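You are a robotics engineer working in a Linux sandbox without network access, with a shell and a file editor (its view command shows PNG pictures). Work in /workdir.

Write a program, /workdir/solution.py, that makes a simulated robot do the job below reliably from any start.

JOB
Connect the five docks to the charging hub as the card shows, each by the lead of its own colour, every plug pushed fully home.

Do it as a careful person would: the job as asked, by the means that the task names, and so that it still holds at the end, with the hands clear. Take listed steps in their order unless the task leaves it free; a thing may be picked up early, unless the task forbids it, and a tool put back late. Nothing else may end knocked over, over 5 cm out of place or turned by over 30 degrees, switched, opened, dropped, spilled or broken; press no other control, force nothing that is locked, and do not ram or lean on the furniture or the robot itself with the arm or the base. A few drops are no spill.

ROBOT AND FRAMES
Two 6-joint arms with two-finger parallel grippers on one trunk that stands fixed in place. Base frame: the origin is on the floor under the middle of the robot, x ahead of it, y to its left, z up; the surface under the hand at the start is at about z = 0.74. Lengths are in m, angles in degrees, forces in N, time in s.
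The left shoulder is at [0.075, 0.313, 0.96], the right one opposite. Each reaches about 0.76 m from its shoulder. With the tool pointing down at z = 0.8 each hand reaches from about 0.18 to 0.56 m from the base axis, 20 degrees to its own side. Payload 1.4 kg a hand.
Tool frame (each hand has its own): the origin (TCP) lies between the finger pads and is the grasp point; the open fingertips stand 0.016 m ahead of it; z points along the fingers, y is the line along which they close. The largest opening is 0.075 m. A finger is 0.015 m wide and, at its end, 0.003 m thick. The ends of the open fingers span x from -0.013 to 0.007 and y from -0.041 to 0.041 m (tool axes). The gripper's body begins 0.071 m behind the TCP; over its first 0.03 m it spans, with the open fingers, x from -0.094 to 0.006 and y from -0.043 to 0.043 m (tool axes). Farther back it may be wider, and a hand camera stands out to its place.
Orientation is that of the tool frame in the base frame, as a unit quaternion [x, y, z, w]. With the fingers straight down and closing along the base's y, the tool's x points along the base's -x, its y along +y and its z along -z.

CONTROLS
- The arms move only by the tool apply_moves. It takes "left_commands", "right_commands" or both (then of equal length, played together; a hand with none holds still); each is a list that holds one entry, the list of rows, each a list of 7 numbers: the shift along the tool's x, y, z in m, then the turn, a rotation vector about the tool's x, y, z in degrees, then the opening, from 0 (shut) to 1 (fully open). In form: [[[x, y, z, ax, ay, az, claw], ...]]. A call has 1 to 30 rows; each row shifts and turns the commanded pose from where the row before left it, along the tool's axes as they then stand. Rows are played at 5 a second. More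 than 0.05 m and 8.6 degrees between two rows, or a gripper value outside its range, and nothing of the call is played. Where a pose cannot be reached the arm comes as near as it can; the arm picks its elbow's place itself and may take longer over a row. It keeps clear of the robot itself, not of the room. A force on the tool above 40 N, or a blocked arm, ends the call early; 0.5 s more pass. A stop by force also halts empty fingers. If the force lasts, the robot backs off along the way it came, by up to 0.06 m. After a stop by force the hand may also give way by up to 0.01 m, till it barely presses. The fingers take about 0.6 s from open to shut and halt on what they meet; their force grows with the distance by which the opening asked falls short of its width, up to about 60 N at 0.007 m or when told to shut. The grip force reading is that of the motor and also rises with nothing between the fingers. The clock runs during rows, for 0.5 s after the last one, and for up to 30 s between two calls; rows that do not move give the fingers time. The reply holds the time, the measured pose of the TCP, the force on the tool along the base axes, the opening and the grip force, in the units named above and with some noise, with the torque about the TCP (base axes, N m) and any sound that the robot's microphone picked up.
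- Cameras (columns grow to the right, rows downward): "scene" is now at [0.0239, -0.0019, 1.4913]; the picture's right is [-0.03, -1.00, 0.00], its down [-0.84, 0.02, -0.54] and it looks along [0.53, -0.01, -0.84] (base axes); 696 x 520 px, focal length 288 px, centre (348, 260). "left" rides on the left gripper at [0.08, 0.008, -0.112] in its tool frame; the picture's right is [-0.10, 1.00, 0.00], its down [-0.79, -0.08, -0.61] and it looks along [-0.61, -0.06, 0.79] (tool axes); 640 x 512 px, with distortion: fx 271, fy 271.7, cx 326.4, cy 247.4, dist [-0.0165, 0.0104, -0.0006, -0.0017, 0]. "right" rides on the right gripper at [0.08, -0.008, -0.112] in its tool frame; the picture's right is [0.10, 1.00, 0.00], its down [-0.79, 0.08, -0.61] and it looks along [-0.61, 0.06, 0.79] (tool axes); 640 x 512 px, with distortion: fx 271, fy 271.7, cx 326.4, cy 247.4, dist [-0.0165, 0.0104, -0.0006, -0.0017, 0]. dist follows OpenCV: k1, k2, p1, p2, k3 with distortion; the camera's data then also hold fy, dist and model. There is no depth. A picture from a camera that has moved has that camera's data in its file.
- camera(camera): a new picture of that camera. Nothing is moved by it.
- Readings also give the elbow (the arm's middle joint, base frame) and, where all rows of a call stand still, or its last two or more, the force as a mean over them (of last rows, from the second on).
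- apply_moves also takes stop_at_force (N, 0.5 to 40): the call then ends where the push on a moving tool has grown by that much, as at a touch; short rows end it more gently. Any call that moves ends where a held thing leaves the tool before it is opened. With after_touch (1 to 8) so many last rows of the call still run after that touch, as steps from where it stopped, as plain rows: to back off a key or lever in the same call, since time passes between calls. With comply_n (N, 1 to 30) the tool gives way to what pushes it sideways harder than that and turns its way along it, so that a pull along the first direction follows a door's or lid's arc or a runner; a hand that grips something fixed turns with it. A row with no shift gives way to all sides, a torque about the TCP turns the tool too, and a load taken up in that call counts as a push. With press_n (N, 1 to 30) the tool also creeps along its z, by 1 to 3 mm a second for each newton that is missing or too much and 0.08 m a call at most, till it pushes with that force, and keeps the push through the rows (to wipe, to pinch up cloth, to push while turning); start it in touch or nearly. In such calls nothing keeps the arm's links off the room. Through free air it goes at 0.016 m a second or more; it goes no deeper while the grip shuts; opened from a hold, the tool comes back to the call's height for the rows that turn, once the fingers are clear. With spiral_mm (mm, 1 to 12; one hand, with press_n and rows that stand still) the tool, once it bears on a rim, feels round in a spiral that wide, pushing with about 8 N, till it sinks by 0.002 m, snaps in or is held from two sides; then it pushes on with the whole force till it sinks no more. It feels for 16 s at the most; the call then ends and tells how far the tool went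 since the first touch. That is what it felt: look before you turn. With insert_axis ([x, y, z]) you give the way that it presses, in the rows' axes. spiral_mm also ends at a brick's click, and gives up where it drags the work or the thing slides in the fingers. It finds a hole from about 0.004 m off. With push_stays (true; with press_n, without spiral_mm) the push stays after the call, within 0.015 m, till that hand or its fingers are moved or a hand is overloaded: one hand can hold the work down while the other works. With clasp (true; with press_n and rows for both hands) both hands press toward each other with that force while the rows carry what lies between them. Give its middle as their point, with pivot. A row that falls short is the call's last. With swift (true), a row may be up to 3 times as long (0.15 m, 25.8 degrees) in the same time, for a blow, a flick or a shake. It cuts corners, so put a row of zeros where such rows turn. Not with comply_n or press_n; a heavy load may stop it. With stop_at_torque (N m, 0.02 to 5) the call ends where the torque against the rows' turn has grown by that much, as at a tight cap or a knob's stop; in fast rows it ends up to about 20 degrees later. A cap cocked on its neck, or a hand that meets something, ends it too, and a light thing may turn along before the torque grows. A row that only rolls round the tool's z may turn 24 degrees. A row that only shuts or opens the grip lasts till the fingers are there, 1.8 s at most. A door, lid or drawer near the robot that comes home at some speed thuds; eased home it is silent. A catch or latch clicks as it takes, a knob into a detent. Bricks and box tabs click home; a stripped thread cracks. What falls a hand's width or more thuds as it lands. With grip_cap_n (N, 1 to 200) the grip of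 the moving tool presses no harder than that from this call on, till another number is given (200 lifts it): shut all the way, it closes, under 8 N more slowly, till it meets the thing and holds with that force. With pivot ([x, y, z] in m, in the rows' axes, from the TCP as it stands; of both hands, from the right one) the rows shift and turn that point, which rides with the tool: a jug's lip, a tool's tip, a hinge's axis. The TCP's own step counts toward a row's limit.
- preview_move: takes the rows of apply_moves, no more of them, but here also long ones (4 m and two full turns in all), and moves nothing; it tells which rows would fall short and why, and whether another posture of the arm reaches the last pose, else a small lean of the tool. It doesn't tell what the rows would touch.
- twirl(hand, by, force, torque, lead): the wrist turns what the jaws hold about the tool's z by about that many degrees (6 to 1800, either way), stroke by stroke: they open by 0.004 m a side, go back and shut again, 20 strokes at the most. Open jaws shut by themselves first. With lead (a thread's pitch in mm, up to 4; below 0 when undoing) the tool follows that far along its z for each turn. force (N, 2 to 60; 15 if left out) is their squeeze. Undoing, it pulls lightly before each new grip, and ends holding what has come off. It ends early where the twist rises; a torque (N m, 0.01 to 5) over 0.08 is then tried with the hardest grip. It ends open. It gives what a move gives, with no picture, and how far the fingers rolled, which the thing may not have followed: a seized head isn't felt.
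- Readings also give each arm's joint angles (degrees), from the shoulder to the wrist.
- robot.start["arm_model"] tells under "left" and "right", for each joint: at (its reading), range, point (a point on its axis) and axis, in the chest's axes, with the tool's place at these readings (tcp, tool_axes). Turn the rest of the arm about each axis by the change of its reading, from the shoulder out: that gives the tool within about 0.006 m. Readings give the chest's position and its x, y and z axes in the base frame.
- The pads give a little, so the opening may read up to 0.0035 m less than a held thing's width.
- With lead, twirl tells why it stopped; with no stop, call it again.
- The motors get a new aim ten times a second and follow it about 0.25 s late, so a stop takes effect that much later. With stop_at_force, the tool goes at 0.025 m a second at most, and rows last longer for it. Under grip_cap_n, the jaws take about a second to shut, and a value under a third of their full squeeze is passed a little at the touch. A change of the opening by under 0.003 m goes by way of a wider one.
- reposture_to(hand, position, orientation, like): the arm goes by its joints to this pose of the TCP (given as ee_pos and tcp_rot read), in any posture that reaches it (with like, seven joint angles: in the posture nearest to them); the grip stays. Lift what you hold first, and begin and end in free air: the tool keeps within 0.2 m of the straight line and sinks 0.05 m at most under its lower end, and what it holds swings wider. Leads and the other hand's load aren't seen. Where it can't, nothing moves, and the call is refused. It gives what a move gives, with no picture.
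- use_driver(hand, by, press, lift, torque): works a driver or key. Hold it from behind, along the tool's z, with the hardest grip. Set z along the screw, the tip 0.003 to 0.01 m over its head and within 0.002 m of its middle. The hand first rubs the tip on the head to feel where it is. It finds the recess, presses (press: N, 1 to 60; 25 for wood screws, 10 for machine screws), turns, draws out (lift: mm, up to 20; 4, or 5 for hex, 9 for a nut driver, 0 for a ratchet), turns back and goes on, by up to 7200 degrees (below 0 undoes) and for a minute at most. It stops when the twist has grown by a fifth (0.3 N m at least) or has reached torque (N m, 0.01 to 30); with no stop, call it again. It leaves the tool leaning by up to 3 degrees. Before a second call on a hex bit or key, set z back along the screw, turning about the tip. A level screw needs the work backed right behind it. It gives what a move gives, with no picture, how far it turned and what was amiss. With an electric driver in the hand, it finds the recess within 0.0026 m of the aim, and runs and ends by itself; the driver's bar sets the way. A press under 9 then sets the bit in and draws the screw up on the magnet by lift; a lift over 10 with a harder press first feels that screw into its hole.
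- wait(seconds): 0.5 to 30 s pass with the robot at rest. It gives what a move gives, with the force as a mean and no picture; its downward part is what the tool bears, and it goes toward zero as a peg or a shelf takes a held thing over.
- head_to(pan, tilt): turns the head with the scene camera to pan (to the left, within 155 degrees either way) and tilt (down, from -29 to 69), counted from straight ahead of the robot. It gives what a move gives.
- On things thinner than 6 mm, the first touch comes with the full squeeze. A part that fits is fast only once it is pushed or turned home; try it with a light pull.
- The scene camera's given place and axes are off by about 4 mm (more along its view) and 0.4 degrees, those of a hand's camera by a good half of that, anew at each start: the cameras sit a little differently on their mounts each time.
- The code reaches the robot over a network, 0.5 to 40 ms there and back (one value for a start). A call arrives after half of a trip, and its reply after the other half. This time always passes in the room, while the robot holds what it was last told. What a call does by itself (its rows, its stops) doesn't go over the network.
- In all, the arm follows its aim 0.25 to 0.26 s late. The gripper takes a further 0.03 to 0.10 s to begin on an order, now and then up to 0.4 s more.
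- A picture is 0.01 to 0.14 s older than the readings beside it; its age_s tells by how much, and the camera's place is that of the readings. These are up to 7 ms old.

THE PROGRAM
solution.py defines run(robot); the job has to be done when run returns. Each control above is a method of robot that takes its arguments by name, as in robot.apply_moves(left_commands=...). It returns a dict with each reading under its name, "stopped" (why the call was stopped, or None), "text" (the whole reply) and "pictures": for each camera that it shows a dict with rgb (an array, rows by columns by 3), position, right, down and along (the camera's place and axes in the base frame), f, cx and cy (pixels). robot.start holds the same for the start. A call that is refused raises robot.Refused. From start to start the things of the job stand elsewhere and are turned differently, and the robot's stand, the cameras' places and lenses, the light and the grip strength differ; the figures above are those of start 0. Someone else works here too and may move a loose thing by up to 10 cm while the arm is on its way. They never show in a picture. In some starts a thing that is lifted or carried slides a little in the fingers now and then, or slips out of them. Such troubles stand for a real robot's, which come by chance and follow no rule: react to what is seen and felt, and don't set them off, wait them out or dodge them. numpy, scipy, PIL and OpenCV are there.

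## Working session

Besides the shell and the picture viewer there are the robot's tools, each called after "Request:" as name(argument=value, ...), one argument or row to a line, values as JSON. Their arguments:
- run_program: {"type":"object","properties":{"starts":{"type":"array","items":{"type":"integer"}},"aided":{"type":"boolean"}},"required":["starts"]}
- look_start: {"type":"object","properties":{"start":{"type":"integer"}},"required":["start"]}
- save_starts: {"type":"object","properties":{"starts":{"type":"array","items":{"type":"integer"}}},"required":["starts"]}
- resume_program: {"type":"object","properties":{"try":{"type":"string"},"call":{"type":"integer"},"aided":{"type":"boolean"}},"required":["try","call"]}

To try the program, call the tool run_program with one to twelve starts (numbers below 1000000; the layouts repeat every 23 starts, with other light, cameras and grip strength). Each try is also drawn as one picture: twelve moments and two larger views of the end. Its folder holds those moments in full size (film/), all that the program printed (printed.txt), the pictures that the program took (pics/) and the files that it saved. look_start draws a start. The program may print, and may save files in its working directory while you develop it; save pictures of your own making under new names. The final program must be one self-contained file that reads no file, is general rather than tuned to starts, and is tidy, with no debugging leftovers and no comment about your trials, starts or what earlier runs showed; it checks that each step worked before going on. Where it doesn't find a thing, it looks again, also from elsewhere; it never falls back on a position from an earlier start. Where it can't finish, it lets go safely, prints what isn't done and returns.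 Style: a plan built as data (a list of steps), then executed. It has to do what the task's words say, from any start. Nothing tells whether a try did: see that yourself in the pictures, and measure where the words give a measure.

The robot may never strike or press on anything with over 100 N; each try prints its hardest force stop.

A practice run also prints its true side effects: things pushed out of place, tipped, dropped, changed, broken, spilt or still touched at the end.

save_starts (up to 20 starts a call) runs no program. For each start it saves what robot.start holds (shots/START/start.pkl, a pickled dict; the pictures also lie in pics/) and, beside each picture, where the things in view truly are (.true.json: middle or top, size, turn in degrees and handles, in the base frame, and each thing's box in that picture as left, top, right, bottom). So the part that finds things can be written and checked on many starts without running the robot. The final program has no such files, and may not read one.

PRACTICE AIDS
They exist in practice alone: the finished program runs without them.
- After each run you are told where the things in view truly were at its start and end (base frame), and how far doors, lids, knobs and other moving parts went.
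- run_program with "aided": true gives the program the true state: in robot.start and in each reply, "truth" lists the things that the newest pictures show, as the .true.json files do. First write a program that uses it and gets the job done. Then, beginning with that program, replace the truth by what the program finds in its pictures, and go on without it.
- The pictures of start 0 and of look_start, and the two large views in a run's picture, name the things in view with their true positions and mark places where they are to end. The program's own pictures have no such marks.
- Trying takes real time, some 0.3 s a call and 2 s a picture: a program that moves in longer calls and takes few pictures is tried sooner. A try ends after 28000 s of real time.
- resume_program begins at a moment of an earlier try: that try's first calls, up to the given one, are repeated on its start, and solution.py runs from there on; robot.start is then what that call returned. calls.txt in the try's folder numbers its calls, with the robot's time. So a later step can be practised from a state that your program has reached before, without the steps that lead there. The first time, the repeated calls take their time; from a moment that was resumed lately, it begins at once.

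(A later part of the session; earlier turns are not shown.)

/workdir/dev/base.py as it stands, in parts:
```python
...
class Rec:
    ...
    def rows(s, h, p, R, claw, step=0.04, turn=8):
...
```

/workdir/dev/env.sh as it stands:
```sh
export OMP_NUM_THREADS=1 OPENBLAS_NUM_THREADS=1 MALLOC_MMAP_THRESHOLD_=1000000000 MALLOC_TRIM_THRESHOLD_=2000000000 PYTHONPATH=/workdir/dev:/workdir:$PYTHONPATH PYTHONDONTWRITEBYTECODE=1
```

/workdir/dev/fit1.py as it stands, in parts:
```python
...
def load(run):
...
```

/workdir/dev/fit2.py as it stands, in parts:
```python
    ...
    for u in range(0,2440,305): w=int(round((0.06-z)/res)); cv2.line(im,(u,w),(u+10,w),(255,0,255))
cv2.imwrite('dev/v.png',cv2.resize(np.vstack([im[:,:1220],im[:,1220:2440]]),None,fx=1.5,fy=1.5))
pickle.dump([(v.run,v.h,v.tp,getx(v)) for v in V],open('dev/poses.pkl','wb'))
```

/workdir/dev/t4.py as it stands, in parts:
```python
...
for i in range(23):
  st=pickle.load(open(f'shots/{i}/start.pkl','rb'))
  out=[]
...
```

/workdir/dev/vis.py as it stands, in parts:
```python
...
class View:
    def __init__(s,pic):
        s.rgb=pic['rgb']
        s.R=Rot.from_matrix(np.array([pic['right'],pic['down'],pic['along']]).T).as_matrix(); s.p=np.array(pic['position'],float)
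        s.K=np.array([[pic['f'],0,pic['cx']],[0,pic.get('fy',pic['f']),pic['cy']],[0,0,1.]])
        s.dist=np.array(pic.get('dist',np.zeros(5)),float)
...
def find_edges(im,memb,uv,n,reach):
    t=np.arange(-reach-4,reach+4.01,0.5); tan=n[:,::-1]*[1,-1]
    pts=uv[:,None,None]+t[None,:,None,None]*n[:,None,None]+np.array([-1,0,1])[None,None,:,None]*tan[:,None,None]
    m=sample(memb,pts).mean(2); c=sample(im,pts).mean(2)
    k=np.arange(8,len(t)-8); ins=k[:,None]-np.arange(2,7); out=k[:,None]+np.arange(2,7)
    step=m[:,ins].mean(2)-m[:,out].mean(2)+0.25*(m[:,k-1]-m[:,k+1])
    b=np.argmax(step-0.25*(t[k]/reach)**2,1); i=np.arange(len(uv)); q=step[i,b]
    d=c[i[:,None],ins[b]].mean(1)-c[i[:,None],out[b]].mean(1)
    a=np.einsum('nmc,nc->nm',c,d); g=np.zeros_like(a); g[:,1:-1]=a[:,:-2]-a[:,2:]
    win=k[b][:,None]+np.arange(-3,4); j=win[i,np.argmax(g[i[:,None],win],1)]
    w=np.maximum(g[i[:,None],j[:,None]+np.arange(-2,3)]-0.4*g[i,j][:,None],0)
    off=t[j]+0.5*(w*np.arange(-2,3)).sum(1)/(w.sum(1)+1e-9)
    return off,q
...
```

```bash
cd /workdir; . dev/env.sh; mkdir -p src; cat > src/a_geom.py <<'E'
import numpy as np
import cv2
from scipy.spatial.transform import Rotation

TABLE_Z = 0.74
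UP = np.array([0.0, 0.0, 1.0])

# Hue, its half-width and the saturation of each colour.
COLOURS = {"blue": (216, 18, 0.66), "red": (0, 12, 0.68), "yellow": (45, 11, 0.74),
           "orange": (23, 9, 0.76), "green": (125, 28, 0.47)}

# The charging station in its own frame: the origin is at the foot of the hub's front face,
# x leads into the sockets, y to the left.
DOCK_Y = {"blue": 0.302, "red": 0.222, "yellow": 0.142, "orange": -0.142, "green": -0.222}
PORT_Y = {1: 0.064, 2: 0.032, 3: 0.0, 4: -0.032, 5: -0.064}
DOCK_SIZE = np.array([0.109, 0.0653, 0.0454])
HUB_SIZE = np.array([0.08, 0.18, 0.056])
DOCK_ROUNDING = 0.0032
SOCKET_Z = 0.0293
DIGIT_Z = 0.0453
DOCK_SOCKET = {"blue": "flat", "red": "flat", "yellow": "round", "orange": "flat", "green": "round"}

# Strokes (mm) of the printed digits and of the sockets' rims.
DIGITS = {
    1: [[(-4.3, 3.4), (-0.3, 5.8), (0, 5.8), (0, -5.2)], [(-4.3, -5.4), (3.5, -5.4)]],
    2: [[(-4.1, 3), (-3.1, 5), (-0.4, 5.8), (2.2, 5), (3.1, 2.8), (1.9, 0.7), (-3.1, -3), (-4.3, -5.5), (3.6, -5.5)]],
    3: [[(-4.3, 3.5), (-3, 5.3), (-0.5, 5.8), (2, 5.2), (3, 3.2), (1.7, 1), (-1.1, 0.3), (2, -0.3), (3.4, -2.7),
         (2.2, -5), (-0.5, -5.7), (-3.1, -5), (-4.5, -3.2)]],
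    4: [[(2.1, -5.5), (2.1, 5.7), (1.2, 5.7), (-4.4, -3), (4.6, -3)]],
    5: [[(3.1, 5.7), (-3.4, 5.7), (-3.9, 0.2), (-2.2, 1.2), (0.1, 1.5), (2.5, 0.5), (3.5, -2), (2.5, -4.7),
         (-0.2, -5.7), (-2.9, -5), (-4.2, -3.3)]],
}
RIMS = {
    "wide": [[(-7, -3.2), (7, -3.2), (7, 3.2), (-7, 3.2), (-7, -3.2)]],
    "flat": [[(-5.2, -2.3), (5.2, -2.3), (5.2, 2.3), (-5.2, 2.3), (-5.2, -2.3)]],
    "round": [[(3.8 * np.cos(a), 3.8 * np.sin(a)) for a in np.linspace(0, 2 * np.pi, 33)]],
}

JOINTS = [0, 1, 3, 4, 5, 6]


# ---------------------------------------------------------------- geometry

def unit(v):
    return v / (np.linalg.norm(v, axis=-1, keepdims=True) + 1e-12)


def skew(v):
    return np.array([[0, -v[2], v[1]], [v[2], 0, -v[0]], [-v[1], v[0], 0]])


def rot(vector):
    angle = np.linalg.norm(vector)
    if angle < 1e-12:
        return np.eye(3)
    k = skew(np.asarray(vector) / angle)
    return np.eye(3) + np.sin(angle) * k + (1 - np.cos(angle)) * k @ k


def rotvec(matrix):
    return Rotation.from_matrix(matrix).as_rotvec()


def wrap(angle):
    return (angle + np.pi) % (2 * np.pi) - np.pi


class Pose:
    """A place p and axes R (as columns)."""

    def __init__(self, p=(0, 0, 0), R=None):
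        self.p = np.array(p, float)
        self.R = np.eye(3) if R is None else R

    def __mul__(self, other):
        return Pose(self(other.p), self.R @ other.R)

    def __call__(self, points):
        return np.asarray(points) @ self.R.T + self.p

    def inv(self):
        return Pose(-self.R.T @ self.p, self.R.T)

    def local(self, points):
        return (np.asarray(points) - self.p) @ self.R

    def shifted(self, step):
        return Pose(self.p + step, self.R)

    def moved(self, twist):
        """Shifted by twist[:3] and turned about its own origin by twist[3:], along the outer axes."""
        return Pose(self.p + twist[:3], rot(twist[3:]) @ self.R)

    def twist_to(self, other):
        return np.r_[other.p - self.p, rotvec(other.R @ self.R.T)]

    @property
    def yaw(self):
        return np.arctan2(self.R[1, 0], self.R[0, 0])


def hand_axes(yaw, tilt, roll=0.0):
    """Tool axes with the fingers down, leaning by tilt so that they point toward the heading yaw."""
    return rot(yaw * UP) @ rot([roll, 0, 0]) @ rot([0, -tilt, 0]) @ np.diag([-1.0, 1.0, -1.0])


def behind_box(eye, points, low, high):
    """Which points does the axis-parallel box hide from the eye?"""
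    d = points - eye
    d = np.where(np.abs(d) < 1e-9, 1e-9, d)
    t1, t2 = (low - eye) / d, (high - eye) / d
    enter, leave = np.minimum(t1, t2).max(-1), np.maximum(t1, t2).min(-1)
    return (enter < leave) & (enter < 1) & (leave > 0)


def box_outline(size, rounding, eye, spacing):
    """Points, outward normals and tangents along the outline of a rounded box, in its own frame."""
    half = np.asarray(size) / 2 - rounding
    points, normals, tangents = [], [], []
    for a in range(3):
        b, c = (a + 1) % 3, (a + 2) % 3
        for sb, sc in ((-1, -1), (-1, 1), (1, -1), (1, 1)):
            mid, normal = np.zeros(3), np.zeros(3)
            mid[b], mid[c] = sb * half[b], sc * half[c]
            normal[b], normal[c] = mid[c] - eye[c], eye[b] - mid[b]
            normal = unit(normal) * np.sign(normal[b] * sb + normal[c] * sc)
            if normal[b] * sb < 0 or normal[c] * sc < 0:
                continue
            n = max(2, int(2 * half[a] / spacing))
            along = ((np.arange(n) + 0.5) / n * 2 - 1) * half[a]
            points.append(mid + rounding * normal + along[:, None] * np.eye(3)[a])
            normals.append(np.tile(normal, (n, 1)))
            tangents.append(np.tile(np.eye(3)[a], (n, 1)))
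    if not points:
        return np.zeros((3, 0, 3))
    return np.vstack(points), np.vstack(normals), np.vstack(tangents)


def robust_fit(residuals, x, prior, noise, rounds=4):
    """Minimise outlier-proof pixel residuals plus x' prior x. Returns x and what the data tell of it."""
    info = np.zeros((len(x), len(x)))
    for _ in range(rounds):
        r = residuals(x)
        jac = np.array([(residuals(x + 1e-6 * e) - r) / 1e-6 for e in np.eye(len(x))]).T
        weight = 1 / (1 + (r / noise) ** 2) / (2 * noise) ** 2
        info = jac.T @ (jac * weight[:, None])
        x = x - np.linalg.solve(info + prior, jac.T @ (weight * r) + prior @ x)
    return x, info


class Chain:
    """Kinematics of one arm as its motors read it."""

    def __init__(self, model, chest):
        self.at = np.radians(model["at"])[JOINTS]
        self.limits = np.radians(model["range"])[JOINTS]
        self.points = chest(np.array(model["point"])[JOINTS])
        self.axes = unit(np.array(model["axis"])[JOINTS] @ chest.R.T)
        self.tool = chest * Pose(model["tcp"], Rotation.from_matrix(np.array(model["tool_axes"]).T).as_matrix())

    def forward(self, q):
        """The tool's pose, its Jacobian and the places of the joints."""
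        R, t, points, axes = np.eye(3), np.zeros(3), [], []
        for point, axis, angle in zip(self.points, self.axes, q - self.at):
            points.append(R @ point + t)
            axes.append(R @ axis)
            turn = rot(axis * angle)
            t, R = t + R @ (point - turn @ point), R @ turn
        tool = Pose(t, R) * self.tool
        points, axes = np.array(points), np.array(axes)
        return tool, np.vstack([np.cross(axes, tool.p - points).T, axes.T]), points

    def inverse(self, goal, q, rounds=60):
        """Joint angles for the goal, and how far they miss it."""
        scale = np.array([1, 1, 1, 0.2, 0.2, 0.2])
        for _ in range(rounds):
            tool, jac, _ = self.forward(q)
            miss, jac = tool.twist_to(goal) * scale, jac * scale[:, None]
            step = np.linalg.solve(jac.T @ jac + 2e-5 * np.eye(6), jac.T @ miss)
            new = np.clip(q + step * min(1, 0.4 / (np.abs(step).max() + 1e-12)), *self.limits.T)
            if np.abs(new - q).max() < 2e-5:
                break
            q = new
        return q, np.linalg.norm(miss)

E
cat > src/b_view.py <<'E'

# ---------------------------------------------------------------- pictures

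def sample(image, uv):
    """The image's values at pixel places of any shape; zero outside it."""
    flat = np.asarray(uv, np.float32).reshape(-1, 2)
    padded = np.vstack([flat, np.zeros((256 - len(flat) % 256, 2), np.float32)]).reshape(-1, 256, 2)
    values = cv2.remap(image, padded, None, cv2.INTER_LINEAR).reshape((-1,) + image.shape[2:])
    return values[:len(flat)].reshape(np.shape(uv)[:-1] + image.shape[2:])


def disc(radius):
    return cv2.getStructuringElement(cv2.MORPH_ELLIPSE, (2 * int(radius) + 1,) * 2)


def draw_strokes(strokes, width, half, pitch):
    """Strokes (mm) as an image of 2 * half mm a side with pixels of pitch mm."""
    fine = 4
    count = [int(round(h / pitch)) for h in half]
    image = np.zeros(((2 * count[1] + 1) * fine, (2 * count[0] + 1) * fine), np.uint8)
    for stroke in strokes:
        line = (np.array(stroke) * [1, -1] / pitch + count) * fine + (fine - 1) / 2
        cv2.polylines(image, [np.round(line * 16).astype(np.int32)], False, 255,
                      int(round(width / pitch * fine)), cv2.LINE_AA, 4)
    return cv2.resize(image.astype(np.float32), None, fx=1 / fine, fy=1 / fine, interpolation=cv2.INTER_AREA)


def best_match(patch, template):
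    """Score and sub-pixel offset (from the patch's middle) of the template's best place."""
    scores = cv2.matchTemplate(patch, template, cv2.TM_CCOEFF_NORMED)
    j, i = np.unravel_index(scores.argmax(), scores.shape)
    if not (0 < j < scores.shape[0] - 1 and 0 < i < scores.shape[1] - 1):
        return 0.0, np.zeros(2)
    peaks = [0.5 * (a - c) / (a - 2 * b + c - 1e-9) for a, b, c in (scores[j, i - 1:i + 2], scores[j - 1:j + 2, i])]
    return scores[j, i], np.array([i, j]) + peaks - (np.array(scores.shape[::-1]) - 1) / 2


class View:
    """One picture, white-balanced, with its camera."""

    def __init__(self, picture):
        axes = np.array([picture["right"], picture["down"], picture["along"]]).T
        self.camera = Pose(picture["position"], Rotation.from_matrix(axes).as_matrix())
        self.lens = np.array([[picture["f"], 0, picture["cx"]], [0, picture.get("fy", picture["f"]), picture["cy"]],
                              [0, 0, 1.0]])
        self.dist = np.array(picture.get("dist", np.zeros(5)), float)
        image = picture["rgb"].astype(np.float32)
        pixels = image[::4, ::4].reshape(-1, 3)
        high, low = pixels.max(1), pixels.min(1)
        grey = pixels[(high > 80) & (high < 245) & (high - low < 0.22 * high)]
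        if len(grey) > 200:
            image /= np.median(grey / grey.mean(1, keepdims=True), axis=0)
        self.image = image
        self.hsv = cv2.cvtColor(image / 255, cv2.COLOR_RGB2HSV)
        self.size = np.array(image.shape[1::-1])
        self.blocked = np.zeros(image.shape[:2], np.uint8)
        self.maps = {}

    def colour(self, name):
        """How surely each pixel has this colour, from 0 to 1."""
        if name not in self.maps:
            hue, width, saturation = COLOURS[name]
            off = np.abs((self.hsv[..., 0] - hue + 180) % 360 - 180)
            self.maps[name] = (np.clip((1.25 * width - off) / (0.5 * width), 0, 1)
                               * np.clip((self.hsv[..., 1] / saturation - 0.3) / 0.5, 0, 1)
                               * np.clip((self.hsv[..., 2] - 0.06) / 0.08, 0, 1))
        return self.maps[name]

    def project(self, points, camera=None):
        c = (camera or self.camera).local(points)
        depth = np.maximum(c[..., 2], 1e-4)
        x, y = np.clip(c[..., 0] / depth, -20, 20), np.clip(c[..., 1] / depth, -20, 20)
        r2 = np.minimum(x * x + y * y, 4)
        k1, k2, p1, p2, k3 = self.dist
        gain = 1 + r2 * (k1 + r2 * (k2 + r2 * k3))
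        u = x * gain + 2 * p1 * x * y + p2 * (r2 + 2 * x * x)
        v = y * gain + p1 * (r2 + 2 * y * y) + 2 * p2 * x * y
        return np.stack([self.lens[0, 0] * u + self.lens[0, 2], self.lens[1, 1] * v + self.lens[1, 2]], -1)

    def rays(self, uv, camera=None):
        uv = np.asarray(uv, float)
        xy = cv2.undistortPoints(uv.reshape(-1, 1, 2), self.lens, self.dist).reshape(-1, 2)
        return (np.c_[xy, np.ones(len(xy))] @ (camera or self.camera).R.T).reshape(uv.shape[:-1] + (3,))

    def on_level(self, uv, z):
        rays = self.rays(uv)
        return self.camera.p + rays * ((z - self.camera.p[2]) / np.minimum(rays[..., 2], -1e-3))[..., None]

    def shows(self, uv, margin=5):
        return (uv > margin).all(-1) & (uv < self.size - 1 - margin).all(-1) & (sample(self.blocked, uv) == 0)

    def pixel_size(self, point):
        return np.linalg.norm(point - self.camera.p) / self.lens[0, 0]

    def edge_normals(self, points, normals, tangents, camera=None):
        """Pixel places of outline points and the outward direction there."""
        uv = self.project(points, camera)
        along = unit(self.project(points + 1e-4 * tangents, camera) - uv)
        out = self.project(points + 1e-4 * normals, camera) - uv
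        return uv, unit(out - along * (out * along).sum(-1, keepdims=True))

    def find_edges(self, inside, uv, normals, reach):
        """Where, within reach along the normals, the map 'inside' ends, and how clearly."""
        t = np.arange(-reach - 4, reach + 4.01, 0.5)
        across = np.array([-1, 0, 1])[:, None] * (normals[:, ::-1] * [1, -1])[:, None, None]
        spots = uv[:, None, None] + t[:, None, None] * normals[:, None, None] + across
        member, colour = sample(inside, spots).mean(2), sample(self.image, spots).mean(2)
        k = np.arange(8, len(t) - 8)
        inner, outer = k[:, None] - np.arange(2, 7), k[:, None] + np.arange(2, 7)
        step = member[:, inner].mean(2) - member[:, outer].mean(2) + 0.25 * (member[:, k - 1] - member[:, k + 1])
        best = np.argmax(step - 0.25 * (t[k] / reach) ** 2, 1)
        row = np.arange(len(uv))
        col = row[:, None]
        contrast = colour[col, inner[best]].mean(1) - colour[col, outer[best]].mean(1)
        profile = np.einsum("nmc,nc->nm", colour, contrast)
        slope = np.zeros_like(profile)
        slope[:, 1:-1] = profile[:, :-2] - profile[:, 2:]
        window = k[best][:, None] + np.arange(-3, 4)
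        peak = window[row, np.argmax(slope[col, window], 1)]
        weight = np.maximum(slope[col, peak[:, None] + np.arange(-2, 3)] - 0.4 * slope[row, peak][:, None], 0)
        offset = t[peak] + 0.5 * (weight @ np.arange(-2, 3)) / (weight.sum(1) + 1e-9)
        return uv + offset[:, None] * normals, step[row, best]


def gripper_parts(gap):
    """Corners of the gripper's body and of its two fingers, in the tool's frame."""
    body = [(x, y, z) for x in (-0.094, 0.007) for y in (-0.043, 0.043) for z in (-0.064, -0.10)]
    finger = np.array([(0.007, 0, 0.016), (0.007, 0.003, 0.016), (-0.013, 0, 0.016), (-0.013, 0.003, 0.016),
                       (0.007, 0.009, -0.008), (0.007, 0.025, -0.06), (-0.06, 0.025, -0.06), (0.007, 0.002, -0.07),
                       (-0.06, 0.002, -0.07)]) + [0, gap / 2, 0]
    return [np.array(body), finger, finger * [1, -1, 1]]


def gripper_mask(view, mount, gap, margin):
    mask = np.zeros(view.image.shape[:2], np.uint8)
    for part in gripper_parts(gap):
        cv2.fillConvexPoly(mask, cv2.convexHull(np.round(view.project(part, mount)).astype(np.int32)), 1)
    return cv2.dilate(mask, disc(margin))


# ---------------------------------------------------------------- the charging station

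def station_boxes():
    boxes = {name: (np.array([0, y - DOCK_SIZE[1] / 2, 0]), DOCK_SIZE * [1, 0.5, 1] + [0, y, 0])
             for name, y in DOCK_Y.items()}
    boxes["hub"] = (HUB_SIZE * [0, -0.5, 0], HUB_SIZE * [1, 0.5, 1])
    return boxes


MARK_PITCH = 0.3
MARKS = ([(np.array([0, y, DIGIT_Z]), draw_strokes(DIGITS[n], 2.2, (6.5, 8), MARK_PITCH)) for n, y in PORT_Y.items()]
         + [(np.array([0, y, SOCKET_Z]), draw_strokes(RIMS["wide"], 0.8, (8.4, 5), MARK_PITCH))
            for y in PORT_Y.values()]
         + [(np.array([0, y, SOCKET_Z]), draw_strokes(RIMS[DOCK_SOCKET[name]], 0.8, (6.6, 5.4), MARK_PITCH))
            for name, y in DOCK_Y.items()])


def station_edges(view, camera, reach):
    """Outline points of the docks with the pixel places found for them; the camera is in the station's frame."""
    boxes, found = station_boxes(), [np.zeros((0, 7))]
    for name in DOCK_Y:
        middle = sum(boxes[name]) / 2
        spacing = max(0.004, 2.5 * np.linalg.norm(camera.p - middle) / view.lens[0, 0])
        points, normals, tangents = box_outline(DOCK_SIZE, DOCK_ROUNDING, camera.p - middle, spacing)
        keep = (points[:, 0] < 0.005) | (points[:, 2] < 0.015)
        points = points + middle
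        uv, out = view.edge_normals(points, normals, tangents, camera)
        keep &= view.shows(uv)
        for other, (low, high) in boxes.items():
            if other != name:
                keep &= ~behind_box(camera.p, points, low - 0.001, high + 0.001)
        if keep.any():
            seen, clear = view.find_edges(view.colour(name), uv[keep], out[keep], reach)
            found.append(np.c_[points[keep], seen, out[keep]][clear > 0.5])
    return np.vstack(found)


def station_marks(view, camera, reach):
    """The same for the digits and sockets: two rows for each, one along u and one along v."""
    pale, found = view.image.min(2), [np.zeros((0, 7))]
    for place, template in MARKS:
        uv = view.project(place, camera)
        sight = place - camera.p
        pixel = np.linalg.norm(sight) / view.lens[0, 0] * 1000 / MARK_PITCH
        if not ((uv > 8).all() and (uv < view.size - 9).all()) or unit(sight)[0] < 0.35 or pixel > 5:
            continue
        half = np.array(template.shape) // 2 + int(min(reach * pixel, 30)) + 2
        down, right = np.mgrid[-half[0]:half[0] + 1, -half[1]:half[1] + 1] * MARK_PITCH / 1000
        patch = sample(pale, view.project(place - np.stack([0 * down, right, down], -1), camera))
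        score, offset = best_match(patch, cv2.GaussianBlur(template, (0, 0), 0.7 * pixel))
        if score > 0.66:
            seen = view.project(place - np.r_[0, offset] * MARK_PITCH / 1000, camera)
            found.append(np.array([np.r_[place, seen, 2, 0], np.r_[place, seen, 0, 2]]))
    return np.vstack(found)


def fit_station(view, camera_of, x, prior, reaches):
    """Refine x so that camera_of(x), the camera in the station's frame, explains the picture.

    Returns x, what the picture tells of it, and the number of features that agree."""
    info, agree = np.zeros((len(x), len(x))), 0
    for reach in reaches:
        camera = camera_of(x)
        found = np.vstack([station_edges(view, camera, reach), station_marks(view, camera, reach)])
        if len(found) < 12:
            return x, 0 * info, 0

        def residuals(y):
            return ((view.project(found[:, :3], camera_of(y)) - found[:, 3:5]) * found[:, 5:]).sum(1)

        x, info = robust_fit(residuals, x, prior, max(0.4, reach / 5))
        agree = int((np.abs(residuals(x)) < 0.8).sum())
    return x, info, agree


def dock_overlap(view, cameras, shifts):
    """For each camera (in the station's frame) and pixel shift: how well the docks cover their colours."""
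    side = np.linspace(-0.028, 0.028, 5)
    inner = [(0, y, z) for y in side for z in (0.005, 0.017, 0.04)] + [(0.02, y, 0.045) for y in side]
    outer = [(-0.006, y, 0) for y in side] + [(0, y, z) for y in (-0.037, 0.037) for z in (0.005, 0.018, 0.03)]
    weights = np.r_[np.ones(len(inner)), -np.ones(len(outer))]
    scores = np.zeros((len(cameras), len(shifts)))
    for name, y in DOCK_Y.items():
        evidence = cv2.GaussianBlur((view.colour(name) - 0.3) * (view.blocked == 0), (0, 0), 1.2)
        points = np.array(inner + outer) + [0, y, 0]
        for score, camera in zip(scores, cameras):
            score += sample(evidence, view.project(points, camera) + shifts[:, None]) @ weights
    return scores

E
cat > dev/fit3.py <<'E'
import sys,pickle,time
exec(open('src/a_geom.py').read()); exec(open('src/b_view.py').read())
cv2.setNumThreads(1)
np.set_printoptions(linewidth=200,suppress=True,precision=4)
ST=Pose([0.48,-0.07,0.74]); out=[]
for run in ('005_start21','005_start10','005_start8'):
    st,log=pickle.load(open(f'runs/{run}/log.pkl','rb')); last=st; prevx={}
    for i,(n,kw,r) in enumerate(log):
        if n=='camera' and kw['camera']!='scene':
            h=kw['camera']; v=View(r['pictures'][h]); t0=time.time()
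            tool=Pose(last[h+'_ee_pos'],Rotation.from_quat(last[h+'_tcp_rot']).as_matrix()); mount=tool.inv()*v.camera
            v.blocked=gripper_mask(v,mount,last[h+'_finger_gap'],5)
            cam=lambda x: ST.inv()*tool.moved(x)*mount
            if h not in prevx:
                cands=[np.r_[0,0,0,np.radians([a,b,c])] for a in np.arange(-6,6.1,1.5) for b in (-4,0,4) for c in (-4,0,4)]
                sh=np.stack(np.meshgrid(np.arange(-24,25,2),np.arange(-30,31,2)),-1).reshape(-1,2)
                sc=dock_overlap(v,[cam(x) for x in cands],sh); a,b=np.unravel_index(sc.argmax(),sc.shape)
                x=cands[a].copy(); x[:3]=-v.camera.R[:,:2]@sh[b]*0.17/271
            else: x=prevx[h]
            prior=np.diag(1/np.r_[[0.01]*3,[0.06]*3]**2)
            x,info,ag=fit_station(v,cam,x,prior,(12,8,5,3,2,2))
            sd=np.sqrt(np.diag(np.linalg.inv(info+prior)))
            if ag>60 and sd[3:].max()<0.01: prevx[h]=x
            q=np.radians(last[h+'_joint angles'])[JOINTS]
            out.append((run,h,i,q,tool.p,tool.R,x,info,ag))
            if run=='005_start21': print(i,h[0],tool.p,ag,(x[:3]*1000).round(1),np.degrees(x[3:]).round(2),'sd',(sd[:3]*1000).round(1),np.degrees(sd[3:]).round(2),'%.2f'%(time.time()-t0))
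        elif 'left_ee_pos' in r: last=r
pickle.dump(out,open('dev/poses.pkl','wb'))
E
time python3 dev/fit3.py
```

```text
6 r [ 0.4319 -0.2904  0.7843] 61 [-3.8 -0.8  4.3] [ 1.72 -0.85  1.39] sd [0.6 0.3 0.7] [0.13 0.45 0.17] 1.01
8 r [ 0.3686 -0.2471  0.8766] 122 [-4.6  1.6  3.1] [ 1.61 -0.72  1.41] sd [1.1 0.5 1.4] [0.11 0.57 0.13] 0.39
10 r [ 0.4318 -0.2153  0.7841] 75 [-4.6 -1.3  3.4] [ 1.45 -0.32  1.08] sd [0.2 0.2 0.5] [0.06 0.39 0.09] 0.34
12 r [ 0.3472 -0.165   0.8182] 193 [-3.8 -0.7  2.3] [ 1.68 -0.25  0.76] sd [0.3 0.3 0.9] [0.04 0.31 0.06] 0.37
14 r [ 0.434  -0.1344  0.7859] 136 [-4.5 -2.3  2.4] [1.38 0.16 1.44] sd [0.1 0.2 0.2] [0.03 0.19 0.04] 0.36
16 r [ 0.3704 -0.0986  0.7872] 133 [-2.8 -2.2  1.2] [1.43 0.09 1.05] sd [0.2 0.2 0.6] [0.03 0.25 0.05] 0.45
18 r [ 0.4352 -0.0744  0.7873] 137 [-3.8 -2.9  1.3] [1.22 0.41 1.42] sd [0.1 0.2 0.2] [0.03 0.2  0.05] 0.35
20 r [ 0.3511 -0.0339  0.8515] 226 [-3.6 -1.  -0. ] [1.21 0.77 0.89] sd [0.4 0.3 0.8] [0.04 0.28 0.05] 0.38
22 r [0.436  0.0275 0.7885] 138 [-3.6 -4.4 -1.6] [0.88 0.91 1.21] sd [0.1 0.2 0.3] [0.04 0.24 0.06] 0.36
24 r [ 0.3411 -0.0967  0.8213] 113 [-4.4  0.9  1.9] [1.5  0.35 0.9 ] sd [0.4 0.3 0.9] [0.06 0.33 0.07] 0.39
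26 r [ 0.4437 -0.2002  0.7932] 97 [-4.3  0.1  3.3] [ 1.41 -0.3   1.38] sd [0.2 0.2 0.3] [0.06 0.35 0.08] 0.34
28 r [ 0.3816 -0.2988  0.8153] 95 [-3.4  1.3  3.1] [ 1.62 -1.5   1.54] sd [0.7 0.3 1.2] [0.1  0.51 0.14] 0.32
30 r [ 0.36   -0.3455  0.8016] 103 [3.3 0.2 4.7] [ 2.36 -2.22  0.25] sd [0.5 0.5 0.7] [0.09 0.26 0.07] 0.23
32 r [ 0.4217 -0.4271  0.8034] 91 [ 3.2 -0.5  5.2] [ 1.91 -2.69  0.46] sd [0.7 0.6 1.2] [0.22 0.39 0.12] 0.19
34 r [ 0.5027 -0.47    0.8047] 51 [ 1.4 -1.5  5.1] [ 1.93 -2.71  0.83] sd [6.4 2.5 2.4] [0.41 0.92 1.83] 0.17
36 r [ 0.3607 -0.3697  0.8575] 105 [ 0.  -0.9  5.1] [ 2.14 -1.87  0.93] sd [1.2 1.  1.4] [0.25 0.45 0.27] 0.19
39 r [ 0.4265 -0.212   0.7863] 87 [-3.8 -1.   3.3] [ 1.59 -0.57  1.44] sd [0.2 0.2 0.3] [0.05 0.27 0.09] 0.32
42 r [ 0.4266 -0.2119  0.7869] 90 [-3.9 -1.1  3. ] [ 1.58 -0.58  1.42] sd [0.2 0.2 0.3] [0.05 0.26 0.09] 0.34
45 r [ 0.4242 -0.2127  0.7897] 90 [-4.4 -1.   2.9] [ 1.6  -0.51  1.37] sd [0.2 0.2 0.4] [0.05 0.27 0.1 ] 0.41
48 r [ 0.4243 -0.2127  0.7896] 89 [-4.4 -0.9  3.1] [ 1.61 -0.54  1.39] sd [0.2 0.2 0.4] [0.05 0.27 0.1 ] 0.42
51 r [ 0.4278 -0.2116  0.7906] 91 [-4.3 -1.1  3.3] [ 1.55 -0.56  1.41] sd [0.2 0.2 0.3] [0.05 0.27 0.1 ] 0.42
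54 r [ 0.4299 -0.211   0.7864] 82 [-3.9 -1.3  3.6] [ 1.55 -0.54  1.44] sd [0.2 0.3 0.3] [0.05 0.28 0.1 ] 0.41
57 r [ 0.432  -0.21    0.7816] 82 [-3.9 -1.4  3.6] [ 1.51 -0.61  1.38] sd [0.2 0.2 0.3] [0.04 0.27 0.09] 0.32
60 r [ 0.434  -0.2093  0.7773] 80 [-3.7 -1.5  3.6] [ 1.51 -0.57  1.41] sd [0.2 0.2 0.3] [0.05 0.28 0.09] 0.33
63 r [ 0.4341 -0.2094  0.7775] 80 [-3.9 -1.3  3.3] [ 1.51 -0.55  1.42] sd [0.2 0.2 0.3] [0.05 0.29 0.09] 0.33
66 r [ 0.4303 -0.2105  0.7762] 78 [-3.8 -1.3  3.2] [ 1.55 -0.52  1.42] sd [0.2 0.3 0.4] [0.05 0.29 0.1 ] 0.31
111 l [0.4312 0.2325 0.7841] 80 [ 1.6  3.9 -1.7] [-2.66  0.19  1.17] sd [0.7 0.3 0.5] [0.14 0.35 0.2 ] 0.47
113 l [0.3875 0.1953 0.8458] 94 [ 2.3  3.7 -3.5] [-2.09 -0.56  2.11] sd [0.8 0.4 1.2] [0.12 0.53 0.11] 0.41
115 l [0.4428 0.1495 0.7911] 93 [ 2.5  4.8 -2.1] [-2.37  0.3   1.31] sd [0.2 0.2 0.3] [0.05 0.29 0.08] 0.36
117 l [0.3394 0.116  0.8666] 131 [ 2.2  3.7 -4.1] [-1.66  0.18  2.29] sd [0.6 0.3 0.9] [0.05 0.32 0.06] 0.37
119 l [0.4382 0.0705 0.7913] 121 [ 2.8  5.2 -3.4] [-2.14  0.82  1.56] sd [0.1 0.2 0.2] [0.04 0.26 0.05] 0.33
121 l [0.3637 0.0213 0.8497] 177 [ 1.9  3.9 -5.1] [-1.9   0.56  1.39] sd [0.4 0.3 0.6] [0.04 0.28 0.06] 0.37
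123 l [ 0.4324 -0.0048  0.7859] 134 [ 1.9  4.5 -4.9] [-1.9   0.67  1.24] sd [0.1 0.1 0.2] [0.03 0.19 0.05] 0.36
125 l [ 0.3329 -0.0341  0.8298] 193 [ 3.9  5.4 -5.8] [-1.22  0.58  2.26] sd [0.3 0.4 0.8] [0.04 0.29 0.06] 0.40
127 l [ 0.4333 -0.0773  0.7885] 126 [ 2.6  5.9 -5.9] [-1.77  1.02  1.35] sd [0.1 0.2 0.2] [0.03 0.19 0.05] 0.37
129 l [0.3736 0.0243 0.8593] 155 [ 1.7  2.5 -4.5] [-1.45  0.44  2.1 ] sd [0.4 0.3 0.6] [0.05 0.28 0.05] 0.39
131 l [0.4369 0.1173 0.783 ] 124 [ 0.5  2.9 -3.3] [-2.18  0.65  1.39] sd [0.1 0.2 0.3] [0.05 0.27 0.07] 0.30
133 l [0.385  0.2173 0.8349] 116 [ 1.7  2.4 -2.6] [-2.38 -0.43  1.35] sd [0.6 0.3 0.9] [0.08 0.41 0.1 ] 0.34
135 l [0.3575 0.2795 0.8004] 69 [ 2.4 -3.8 -1.6] [-1.84  0.17  2.16] sd [0.6 0.6 1. ] [0.2  0.37 0.16] 0.29
137 l [0.4197 0.3621 0.802 ] 98 [ 2.5 -2.4 -1.7] [-2.19 -0.55  2.15] sd [0.7 0.6 1. ] [0.22 0.38 0.16] 0.20
139 l [0.5008 0.4002 0.8044] 31 [ 5.7 -7.7  5. ] [ 0.94 -0.29  1.45] sd [6.2 4.5 4.2] [0.57 1.12 1.93] 0.18
141 l [0.3611 0.2994 0.8572] 134 [ 3.6 -0.5 -2.7] [-2.63 -0.24  1.62] sd [1.1 0.6 1.1] [0.19 0.41 0.16] 0.21
real	0m53.100s
user	0m42.391s
sys	0m9.968s
```

```bash
cd /workdir; . dev/env.sh; cat > dev/fit4.py <<'E'
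import sys,pickle,time
exec(open('src/a_geom.py').read())
np.set_printoptions(linewidth=200,suppress=True,precision=2)
D=pickle.load(open('dev/poses.pkl','rb'))
def grav(ch,q):
    tool,J,P=ch.forward(q); A=J[3:].T
    masses=[(1,(P[1]+P[2])/2,0.9),(2,(P[2]+P[3])/2,0.9),(3,P[4],0.4),(4,P[5],0.35),(5,tool([-0.04,0,-0.09]),0.7)]
    t=np.zeros(6)
    for last,p,m in masses:
        for j in range(last+1): t[j]+=np.cross(p-P[j],[0,0,-9.81*m])@A[j]
    return t,tool,J
for run in ('005_start21','005_start10','005_start8'):
    st,log=pickle.load(open(f'runs/{run}/log.pkl','rb'))
    ch={h:Chain(st['arm_model'][h],Pose(st['chest position'])) for h in ('left','right')}
    for mode in (0,1,2):
        n=4+2*24; Hs=[]
        sd=np.r_[[0.01]*3,0.002,np.tile(np.r_[[0.03]*6,[0.003]*3,[0.005]*3,np.array([0.003,0.003,0.003,0.01,0.01,0.01])*(1 if mode>0 else 1e-4),[0.005 if mode>1 else 1e-6]*6],2)]
        A=np.diag(1/sd**2); b=np.zeros(n); rows=[]
        for rn,h,i,q,tp,tR,x,info,ag in D:
            if rn!=run or ag<55 or 40<i<110: continue
            t,tool,J=grav(ch[h],q); H=np.zeros((6,n)); o=4+24*(h=='left')
            H[:3,:3]=-np.eye(3); H[:3,3]=-np.cross(UP,tp-[0.48,-0.07,0.74]); H[5,3]=-1
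            H[:,o:o+6]=J; H[:3,o+6:o+9]=tR; H[3:,o+9:o+12]=tR; H[:3,o+9:o+12]=-skew(-tR@[0.08,0,-0.112])@tR
            H[:,o+12:o+18]=J*t; H[:,o+18:o+24]=J*np.tanh(t/0.1)
            W=np.linalg.inv(np.linalg.inv(info)+np.diag(np.r_[[0.0007]*3,[0.003]*3]**2))
            A+=H.T@W@H; b+=H.T@W@x; rows.append((H,x,W,h,i,t))
        th=np.linalg.solve(A,b)
        R=np.array([x-H@th for H,x,W,*_ in rows]); chi=np.mean([(x-H@th)@W@(x-H@th) for H,x,W,*_ in rows])
        print(run,mode,'rms',R[:,:3].std(0)*1000,np.degrees(R[:,3:].std(0)),'chi2 %.1f'%chi,'st',th[:3]*1000)
        if mode>0:
          for o in (4,28): print('    off',np.degrees(th[o:o+6]),'mount',th[o+6:o+9]*1000,np.degrees(th[o+9:o+12]),'sag',np.degrees(th[o+12:o+18]),'play',np.degrees(th[o+18:o+24]))
print(np.array([r[5] for r in rows])[::3])
E
python3 dev/fit4.py
```

```text
005_start21 0 rms [0.78 0.88 0.88] [0.21 0.29 0.15] chi2 5.9 st [ 0.25 -0.38 -5.86]
005_start21 1 rms [0.52 0.76 0.8 ] [0.19 0.26 0.14] chi2 4.3 st [-1.04 -0.97 -0.39]
    off [-0.84 -1.74  0.77 -1.19 -2.36 -1.34] mount [ 1.93 -1.23 -3.69] [ 0.08 -0.28 -0.01] sag [ 0.    0.15  0.11 -0.05 -0.58 -0.  ] play [ 0. -0.  0.  0. -0. -0.]
    off [-0.62 -0.38  0.53 -0.99 -1.71  1.59] mount [-2.07  3.86  1.29] [ 0.03 -0.45 -0.12] sag [ 0.    0.06  0.06  0.07  0.4  -0.  ] play [ 0. -0.  0.  0.  0. -0.]
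005_start21 2 rms [0.51 0.79 0.79] [0.18 0.25 0.14] chi2 4.0 st [-0.51 -0.71 -0.04]
    off [-0.83 -1.56  0.81 -1.43 -2.36 -1.34] mount [ 1.47 -1.11 -4.26] [ 0.01 -0.24 -0.01] sag [ 0.    0.15  0.08 -0.26 -0.15 -0.  ] play [ 0.   -0.04  0.02  0.36 -0.19 -0.01]
    off [-0.67 -0.36  0.42 -0.92 -1.71  1.56] mount [-2.28  3.93  1.42] [ 0.02 -0.5  -0.12] sag [ 0.    0.06  0.07  0.11  0.22 -0.  ] play [ 0.   -0.01  0.01  0.02  0.11 -0.  ]
005_start10 0 rms [1.93 1.77 1.56] [0.51 0.65 0.66] chi2 11.4 st [-6.1  -8.08 -6.41]
005_start10 1 rms [1.77 1.72 1.47] [0.49 0.65 0.65] chi2 9.3 st [-6.44 -6.21 -2.  ]
    off [-0.13 -0.24 -0.28  1.25  1.77  1.35] mount [-4.82  1.25  1.04] [ 0.12 -0.25  0.01] sag [ 0.    0.06  0.15  0.51 -0.62 -0.  ] play [ 0. -0. -0.  0. -0. -0.]
    off [ 0.72 -1.83  1.88 -2.6  -0.43  1.66] mount [-0.14 -1.21 -1.07] [-0.19 -0.38 -0.02] sag [ 0.    0.15  0.04  0.22 -0.14  0.  ] play [ 0. -0.  0. -0. -0.  0.]
005_start10 2 rms [1.89 1.72 1.5 ] [0.49 0.64 0.65] chi2 8.9 st [-5.98 -5.87 -1.71]
    off [-0.11  0.04  0.01  0.8   1.76  1.35] mount [-5.52  1.38  0.13] [ 0.07 -0.23  0.01] sag [ 0.    0.04  0.08  0.21 -0.14 -0.  ] play [ 0.    0.    0.    0.53 -0.18 -0.01]
    off [ 0.67 -1.75  1.76 -2.53 -0.43  1.63] mount [-0.23 -1.1  -1.29] [-0.17 -0.36 -0.02] sag [ 0.    0.15  0.04  0.2  -0.02  0.  ] play [ 0.   -0.05  0.05 -0.03 -0.06  0.  ]
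005_start8 0 rms [1.39 1.21 1.22] [0.26 0.64 0.3 ] chi2 18.1 st [-0.13  5.18 -0.26]
005_start8 1 rms [1.25 1.15 1.03] [0.2  0.41 0.3 ] chi2 12.2 st [-0.75  1.53  5.74]
    off [-0.1  -3.27  2.56 -2.52 -1.84 -1.9 ] mount [ 1.76 -0.35 -6.55] [ 0.07  0.02 -0.04] sag [ 0.    0.27 -0.23  0.55  0.09 -0.  ] play [ 0. -0.  0.  0.  0. -0.]
    off [-0.51  0.08 -0.15  1.13  0.24  2.6 ] mount [-5.11  1.45 -4.55] [ 0.03 -0.5  -0.1 ] sag [ 0.    0.11 -0.07  1.78  0.74 -0.  ] play [ 0.  0. -0.  0.  0. -0.]
005_start8 2 rms [1.23 1.16 1.02] [0.2  0.4  0.31] chi2 12.0 st [-0.34  1.63  5.39]
    off [-0.11 -3.04  2.58 -2.72 -1.82 -1.89] mount [ 1.34 -0.22 -6.25] [ 0.06 -0.1  -0.04] sag [ 0.    0.26 -0.25  0.51  0.03 -0.  ] play [ 0.   -0.08  0.07  0.28  0.11 -0.  ]
    off [-0.54  0.13 -0.23  0.98  0.25  2.58] mount [-5.27  1.46 -3.88] [-0.01 -0.62 -0.1 ] sag [ 0.    0.1  -0.06  1.86  0.37 -0.  ] play [ 0.    0.   -0.01  0.19  0.22 -0.  ]
[[ 0.    6.98  4.13  0.93 -0.   -0.  ]
 [ 0.    6.43  4.32  0.54 -0.04  0.  ]
 [ 0.    8.7   4.55  0.82 -0.14  0.  ]
 [ 0.    7.38  4.36  0.38 -0.08  0.  ]
 [ 0.    6.38  3.62 -0.01  0.24  0.  ]
 [ 0.    7.03  4.15  0.91 -0.06  0.  ]
 [ 0.    7.88  4.39  0.89 -0.1  -0.  ]
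 [ 0.    8.19  4.87  0.64 -0.2   0.  ]
 [ 0.   11.15  5.14  0.7  -0.2  -0.  ]
 [ 0.    6.11  4.62  0.8  -0.07 -0.  ]
 [ 0.    5.26  4.68  0.59  0.19 -0.  ]]
```

```bash
cd /workdir; . dev/env.sh; cat > dev/t6.py <<'E'
import sys,pickle,time
exec(open('src/a_geom.py').read())
np.set_printoptions(linewidth=200,suppress=True,precision=2)
for run in ('005_start21','005_start10','005_start8'):
  st,log=pickle.load(open(f'runs/{run}/log.pkl','rb'))
  ch={h:Chain(st['arm_model'][h],Pose(st['chest position'])) for h in ('left','right')}
  rd=lambda r,h:Pose(r[h+'_ee_pos'],Rotation.from_quat(r[h+'_tcp_rot']).as_matrix())
  cmd={h:rd(st,h) for h in ch}; L={h:[] for h in ch};T={h:[] for h in ch};DQ={h:[] for h in ch}; prev={h:ch[h].at for h in ch}
  for i,(n,kw,r) in enumerate(log):
    if n=='apply_moves':
        h='left' if 'left_commands' in kw else 'right'
        for row in kw[h+'_commands'][0]: cmd[h]=cmd[h]*Pose(row[:3],rot(np.radians(row[3:6])))
        q0=np.radians(r[h+'_joint angles'])[JOINTS]; q,_=ch[h].inverse(rd(r,h),q0); qc,e=ch[h].inverse(cmd[h],q)
        _,J,_=ch[h].forward(q)
        L[h].append(qc-q); T[h].append(-J.T@np.r_[r[h+'_contact_force'],r[h+'_wrist_torque']]); DQ[h].append(q-prev[h]); prev[h]=q
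  for h in ch:
    l=np.array(L[h]);t=np.array(T[h]);dq=np.array(DQ[h])
    fit=[np.polyfit(l[:,j],t[:,j],1) for j in range(6)]
    print(run,h,'kp',np.array([f[0] for f in fit]),'zero',np.degrees([-f[1]/f[0] for f in fit]),'corr',np.array([np.corrcoef(l[:,j],t[:,j])[0,1] for j in range(6)]))
    for nm,lo,hi in (('big',3,300),('small',0.25,1.5)):
        a=[np.degrees(l[(np.degrees(dq[:,j])>lo)&(np.degrees(dq[:,j])<hi),j]) for j in range(6)]; b=[np.degrees(l[(np.degrees(-dq[:,j])>lo)&(np.degrees(-dq[:,j])<hi),j]) for j in range(6)]
        if min(map(len,a+b))>0: print('     ',nm,np.array([x.mean() for x in a]),np.array([x.std() for x in a]),np.array([x.mean() for x in b]),np.array([x.std() for x in b]))
E
python3 dev/t6.py
```

```text
005_start21 left kp [ 9.09 -6.79 28.87 -3.11 -0.27  1.28] zero [-0.14 -0.33 -0.19 -2.08 -4.31  0.14] corr [ 0.3  -0.42  0.82 -0.2  -0.04  0.37]
      big [0.33 1.06 0.75 1.33 0.77 1.17] [0.25 0.27 0.45 0.57 0.25 0.68] [-0.36 -0.79 -1.33 -1.05 -0.55 -1.31] [0.19 0.86 0.39 1.15 0.48 0.65]
005_start21 right kp [13.89  5.83 27.7  -2.4  -2.01  1.6 ] zero [ 0.02  0.5  -0.11 -0.36  0.09 -0.23] corr [ 0.3   0.32  0.77 -0.15 -0.15  0.39]
      big [0.2  0.95 0.54 1.48 0.75 0.88] [0.23 0.28 0.48 0.78 0.12 0.24] [-0.29 -0.73 -0.91 -1.32 -0.26 -1.33] [0.23 0.78 0.49 0.64 0.63 0.34]
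      small [0.39 0.93 0.65 1.06 0.46 0.56] [0.13 0.07 0.09 0.17 0.15 0.04] [-0.34 -1.26 -1.07 -0.41 -0.13 -0.68] [0.06 0.09 0.09 0.59 0.51 0.29]
005_start10 left kp [11.14 -4.64 37.15 -3.64 -0.99  1.29] zero [-0.04 -1.68 -0.08 -2.61 -0.85  0.21] corr [ 0.27 -0.24  0.91 -0.24 -0.15  0.38]
      big [0.27 1.15 0.67 1.53 0.72 1.06] [0.17 0.28 0.17 0.4  0.3  0.62] [-0.25 -0.97 -1.17 -1.2  -0.6  -1.23] [0.2  0.69 0.39 1.14 0.43 0.76]
005_start10 right kp [16.49  2.91 32.26 -3.37 -1.32  1.58] zero [ 0.02  2.02 -0.2  -0.52  0.22  0.01] corr [ 0.36  0.16  0.83 -0.18 -0.13  0.37]
      big [0.21 1.31 0.39 1.34 0.98 0.95] [0.16 0.28 0.62 0.63 0.17 0.3 ] [-0.28 -0.74 -1.2  -1.15 -0.33 -1.18] [0.09 0.77 0.32 0.55 0.66 0.39]
      small [0.35 0.98 0.46 1.05 0.72 0.44] [0.12 0.12 0.12 0.18 0.21 0.29] [-0.34 -1.2  -1.07 -0.61 -0.05 -0.48] [0.05 0.17 0.16 0.16 0.66 0.27]
005_start8 left kp [ 6.64 -2.81 37.77 -2.56 -2.25  0.8 ] zero [ 0.1  -4.25  0.06 -3.41  0.35 -0.29] corr [ 0.15 -0.13  0.82 -0.15 -0.38  0.23]
      big [0.38 1.09 0.52 1.29 0.83 0.99] [0.14 0.2  0.64 0.46 0.15 0.55] [-0.3  -0.62 -1.06 -1.33 -0.66 -1.32] [0.11 0.93 0.22 1.16 0.53 0.71]
005_start8 right kp [16.86  5.07 29.64 -4.85 -1.74  1.83] zero [-0.03  0.64 -0.05 -0.41  0.08 -0.  ] corr [ 0.37  0.29  0.79 -0.29 -0.18  0.48]
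      big [0.24 1.07 0.53 1.45 0.89 0.98] [0.21 0.14 0.53 0.79 0.16 0.6 ] [-0.24 -0.75 -1.06 -1.4  -0.33 -1.29] [0.13 0.81 0.36 0.79 0.73 0.4 ]
      small [0.38 0.94 0.68 0.83 0.78 0.72] [0.08 0.07 0.11 0.11 0.04 0.05] [-0.36 -1.42 -1.   -0.92 -0.56 -0.53] [0.05 0.07 0.14 0.11 0.   0.23]
```

```bash
cd /workdir; . dev/env.sh; cat >> src/b_view.py <<'E'

def find_station(view):
    """The station's pose from a picture of the whole table, or None."""
    x, y = np.meshgrid(np.arange(0.3, 0.7, 0.008), np.arange(-0.35, 0.25, 0.008))
    places = np.stack([x.ravel(), y.ravel(), np.full(x.size, TABLE_Z)], -1)
    probes = np.array([(0, -0.022, 0.012), (0, 0.022, 0.012), (0.004, -0.025, 0.045), (0.004, 0.025, 0.045),
                       (0.045, -0.026, 0.045), (0.045, 0.026, 0.045), (-0.014, -0.02, 0), (-0.014, 0.02, 0)])
    weights = np.array([1, 1, 1, 1, 1, 1, -1, -1])
    evidence = {name: cv2.GaussianBlur(view.colour(name), (0, 0), 1.0) for name in DOCK_Y}
    best, station = 0.0, None
    for yaw in np.radians(np.arange(-24, 25, 3)):
        turn = Pose(R=rot(yaw * UP))
        scores = sum(sample(evidence[name], view.project(places[:, None] + turn(probes + [0, y, 0]))) @ weights
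                     for name, y in DOCK_Y.items())
        if scores.max() > best:
            best, station = scores.max(), Pose(places[scores.argmax()], turn.R)
    if best < 16:
        return None

    def placed(x):
        return station.moved(np.r_[x[:2], 0, 0, 0, x[2]])

    x, _, agree = fit_station(view, lambda x: placed(x).inv() * view.camera, np.zeros(3),
                              np.diag(1 / np.array([0.03, 0.03, 0.1]) ** 2), (4, 3, 2))
    return placed(x) if agree > 30 else None

E
cat > dev/t7.py <<'E'
import sys,pickle,time
exec(open('src/a_geom.py').read()); exec(open('src/b_view.py').read())
np.set_printoptions(linewidth=200,suppress=True,precision=4)
ims=[]
for i in range(23):
    st=pickle.load(open(f'shots/{i}/start.pkl','rb')); v=View(st['pictures']['scene']); t=time.time(); s=find_station(v)
    print(i,None if s is None else (s.p,round(np.degrees(s.yaw),1)),'%.1f'%(time.time()-t), end='; ')
    if i in (10,18,20,21):
        x,y=np.mgrid[0.6:-0.3:-0.002,0.85:-0.75:-0.002]
        im=sample(v.image,v.project(s(np.stack([x,y,0*x],-1))))[:,:,::-1].clip(0,255).astype(np.uint8).copy()
        for a in np.arange(0.6,-0.3,-0.1): cv2.putText(im,'%.1f'%a,(0,int((0.6-a)/0.002)+4),0,0.4,(255,0,255))
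        for b in np.arange(0.8,-0.75,-0.1):
            cv2.putText(im,'%.1f'%b,(int((0.85-b)/0.002)-10,12),0,0.4,(255,0,255))
            for a in np.arange(0.6,-0.3,-0.1): cv2.circle(im,(int(round((0.85-b)/0.002)),int(round((0.6-a)/0.002))),1,(255,0,255),-1)
        ims.append(im)
cv2.imwrite('dev/v.png',np.vstack([np.hstack(ims[:2]),np.hstack(ims[2:])]))
E
python3 dev/t7.py
```

```text
0 (array([ 0.4815, -0.0305,  0.74  ]), np.float64(0.1)) 0.4; 1 (array([ 0.4827, -0.0724,  0.74  ]), np.float64(0.1)) 0.3; 2 (array([ 0.5275, -0.1202,  0.74  ]), np.float64(0.0)) 0.3; 3 None 0.2; 4 (array([ 0.4809, -0.073 ,  0.74  ]), np.float64(0.2)) 0.3; 5 None 0.3; 6 None 0.2; 7 (array([ 0.4816, -0.0602,  0.74  ]), np.float64(0.0)) 0.3; 8 (array([ 0.4816, -0.07  ,  0.74  ]), np.float64(0.3)) 0.3; 9 (array([ 0.4808, -0.117 ,  0.74  ]), np.float64(-0.3)) 0.4; 10 (array([ 0.4822, -0.0689,  0.74  ]), np.float64(-0.2)) 0.4; 11 (array([ 0.4756, -0.12  ,  0.74  ]), np.float64(0.0)) 0.3; 12 (array([ 0.4805, -0.1223,  0.74  ]), np.float64(-0.1)) 0.3; 13 (array([ 0.4759, -0.0728,  0.74  ]), np.float64(0.0)) 0.3; 14 (array([ 0.492 , -0.0671,  0.74  ]), np.float64(0.5)) 0.3; 15 (array([ 0.4815, -0.0186,  0.74  ]), np.float64(-0.5)) 0.3; 16 None 0.2; 17 (array([ 0.4828, -0.1148,  0.74  ]), np.float64(0.1)) 0.3; 18 (array([ 0.4807, -0.1645,  0.74  ]), np.float64(-0.1)) 0.3; 19 (array([ 0.4831, -0.0728,  0.74  ]), np.float64(0.1)) 0.3; 20 (array([0.4742, 0.0353, 0.74  ]), np.float64(-0.3)) 0.3; 21 (array([ 0.4717, -0.0635,  0.74  ]), np.float64(-0.2)) 0.3; 22 None 0.2; 
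```

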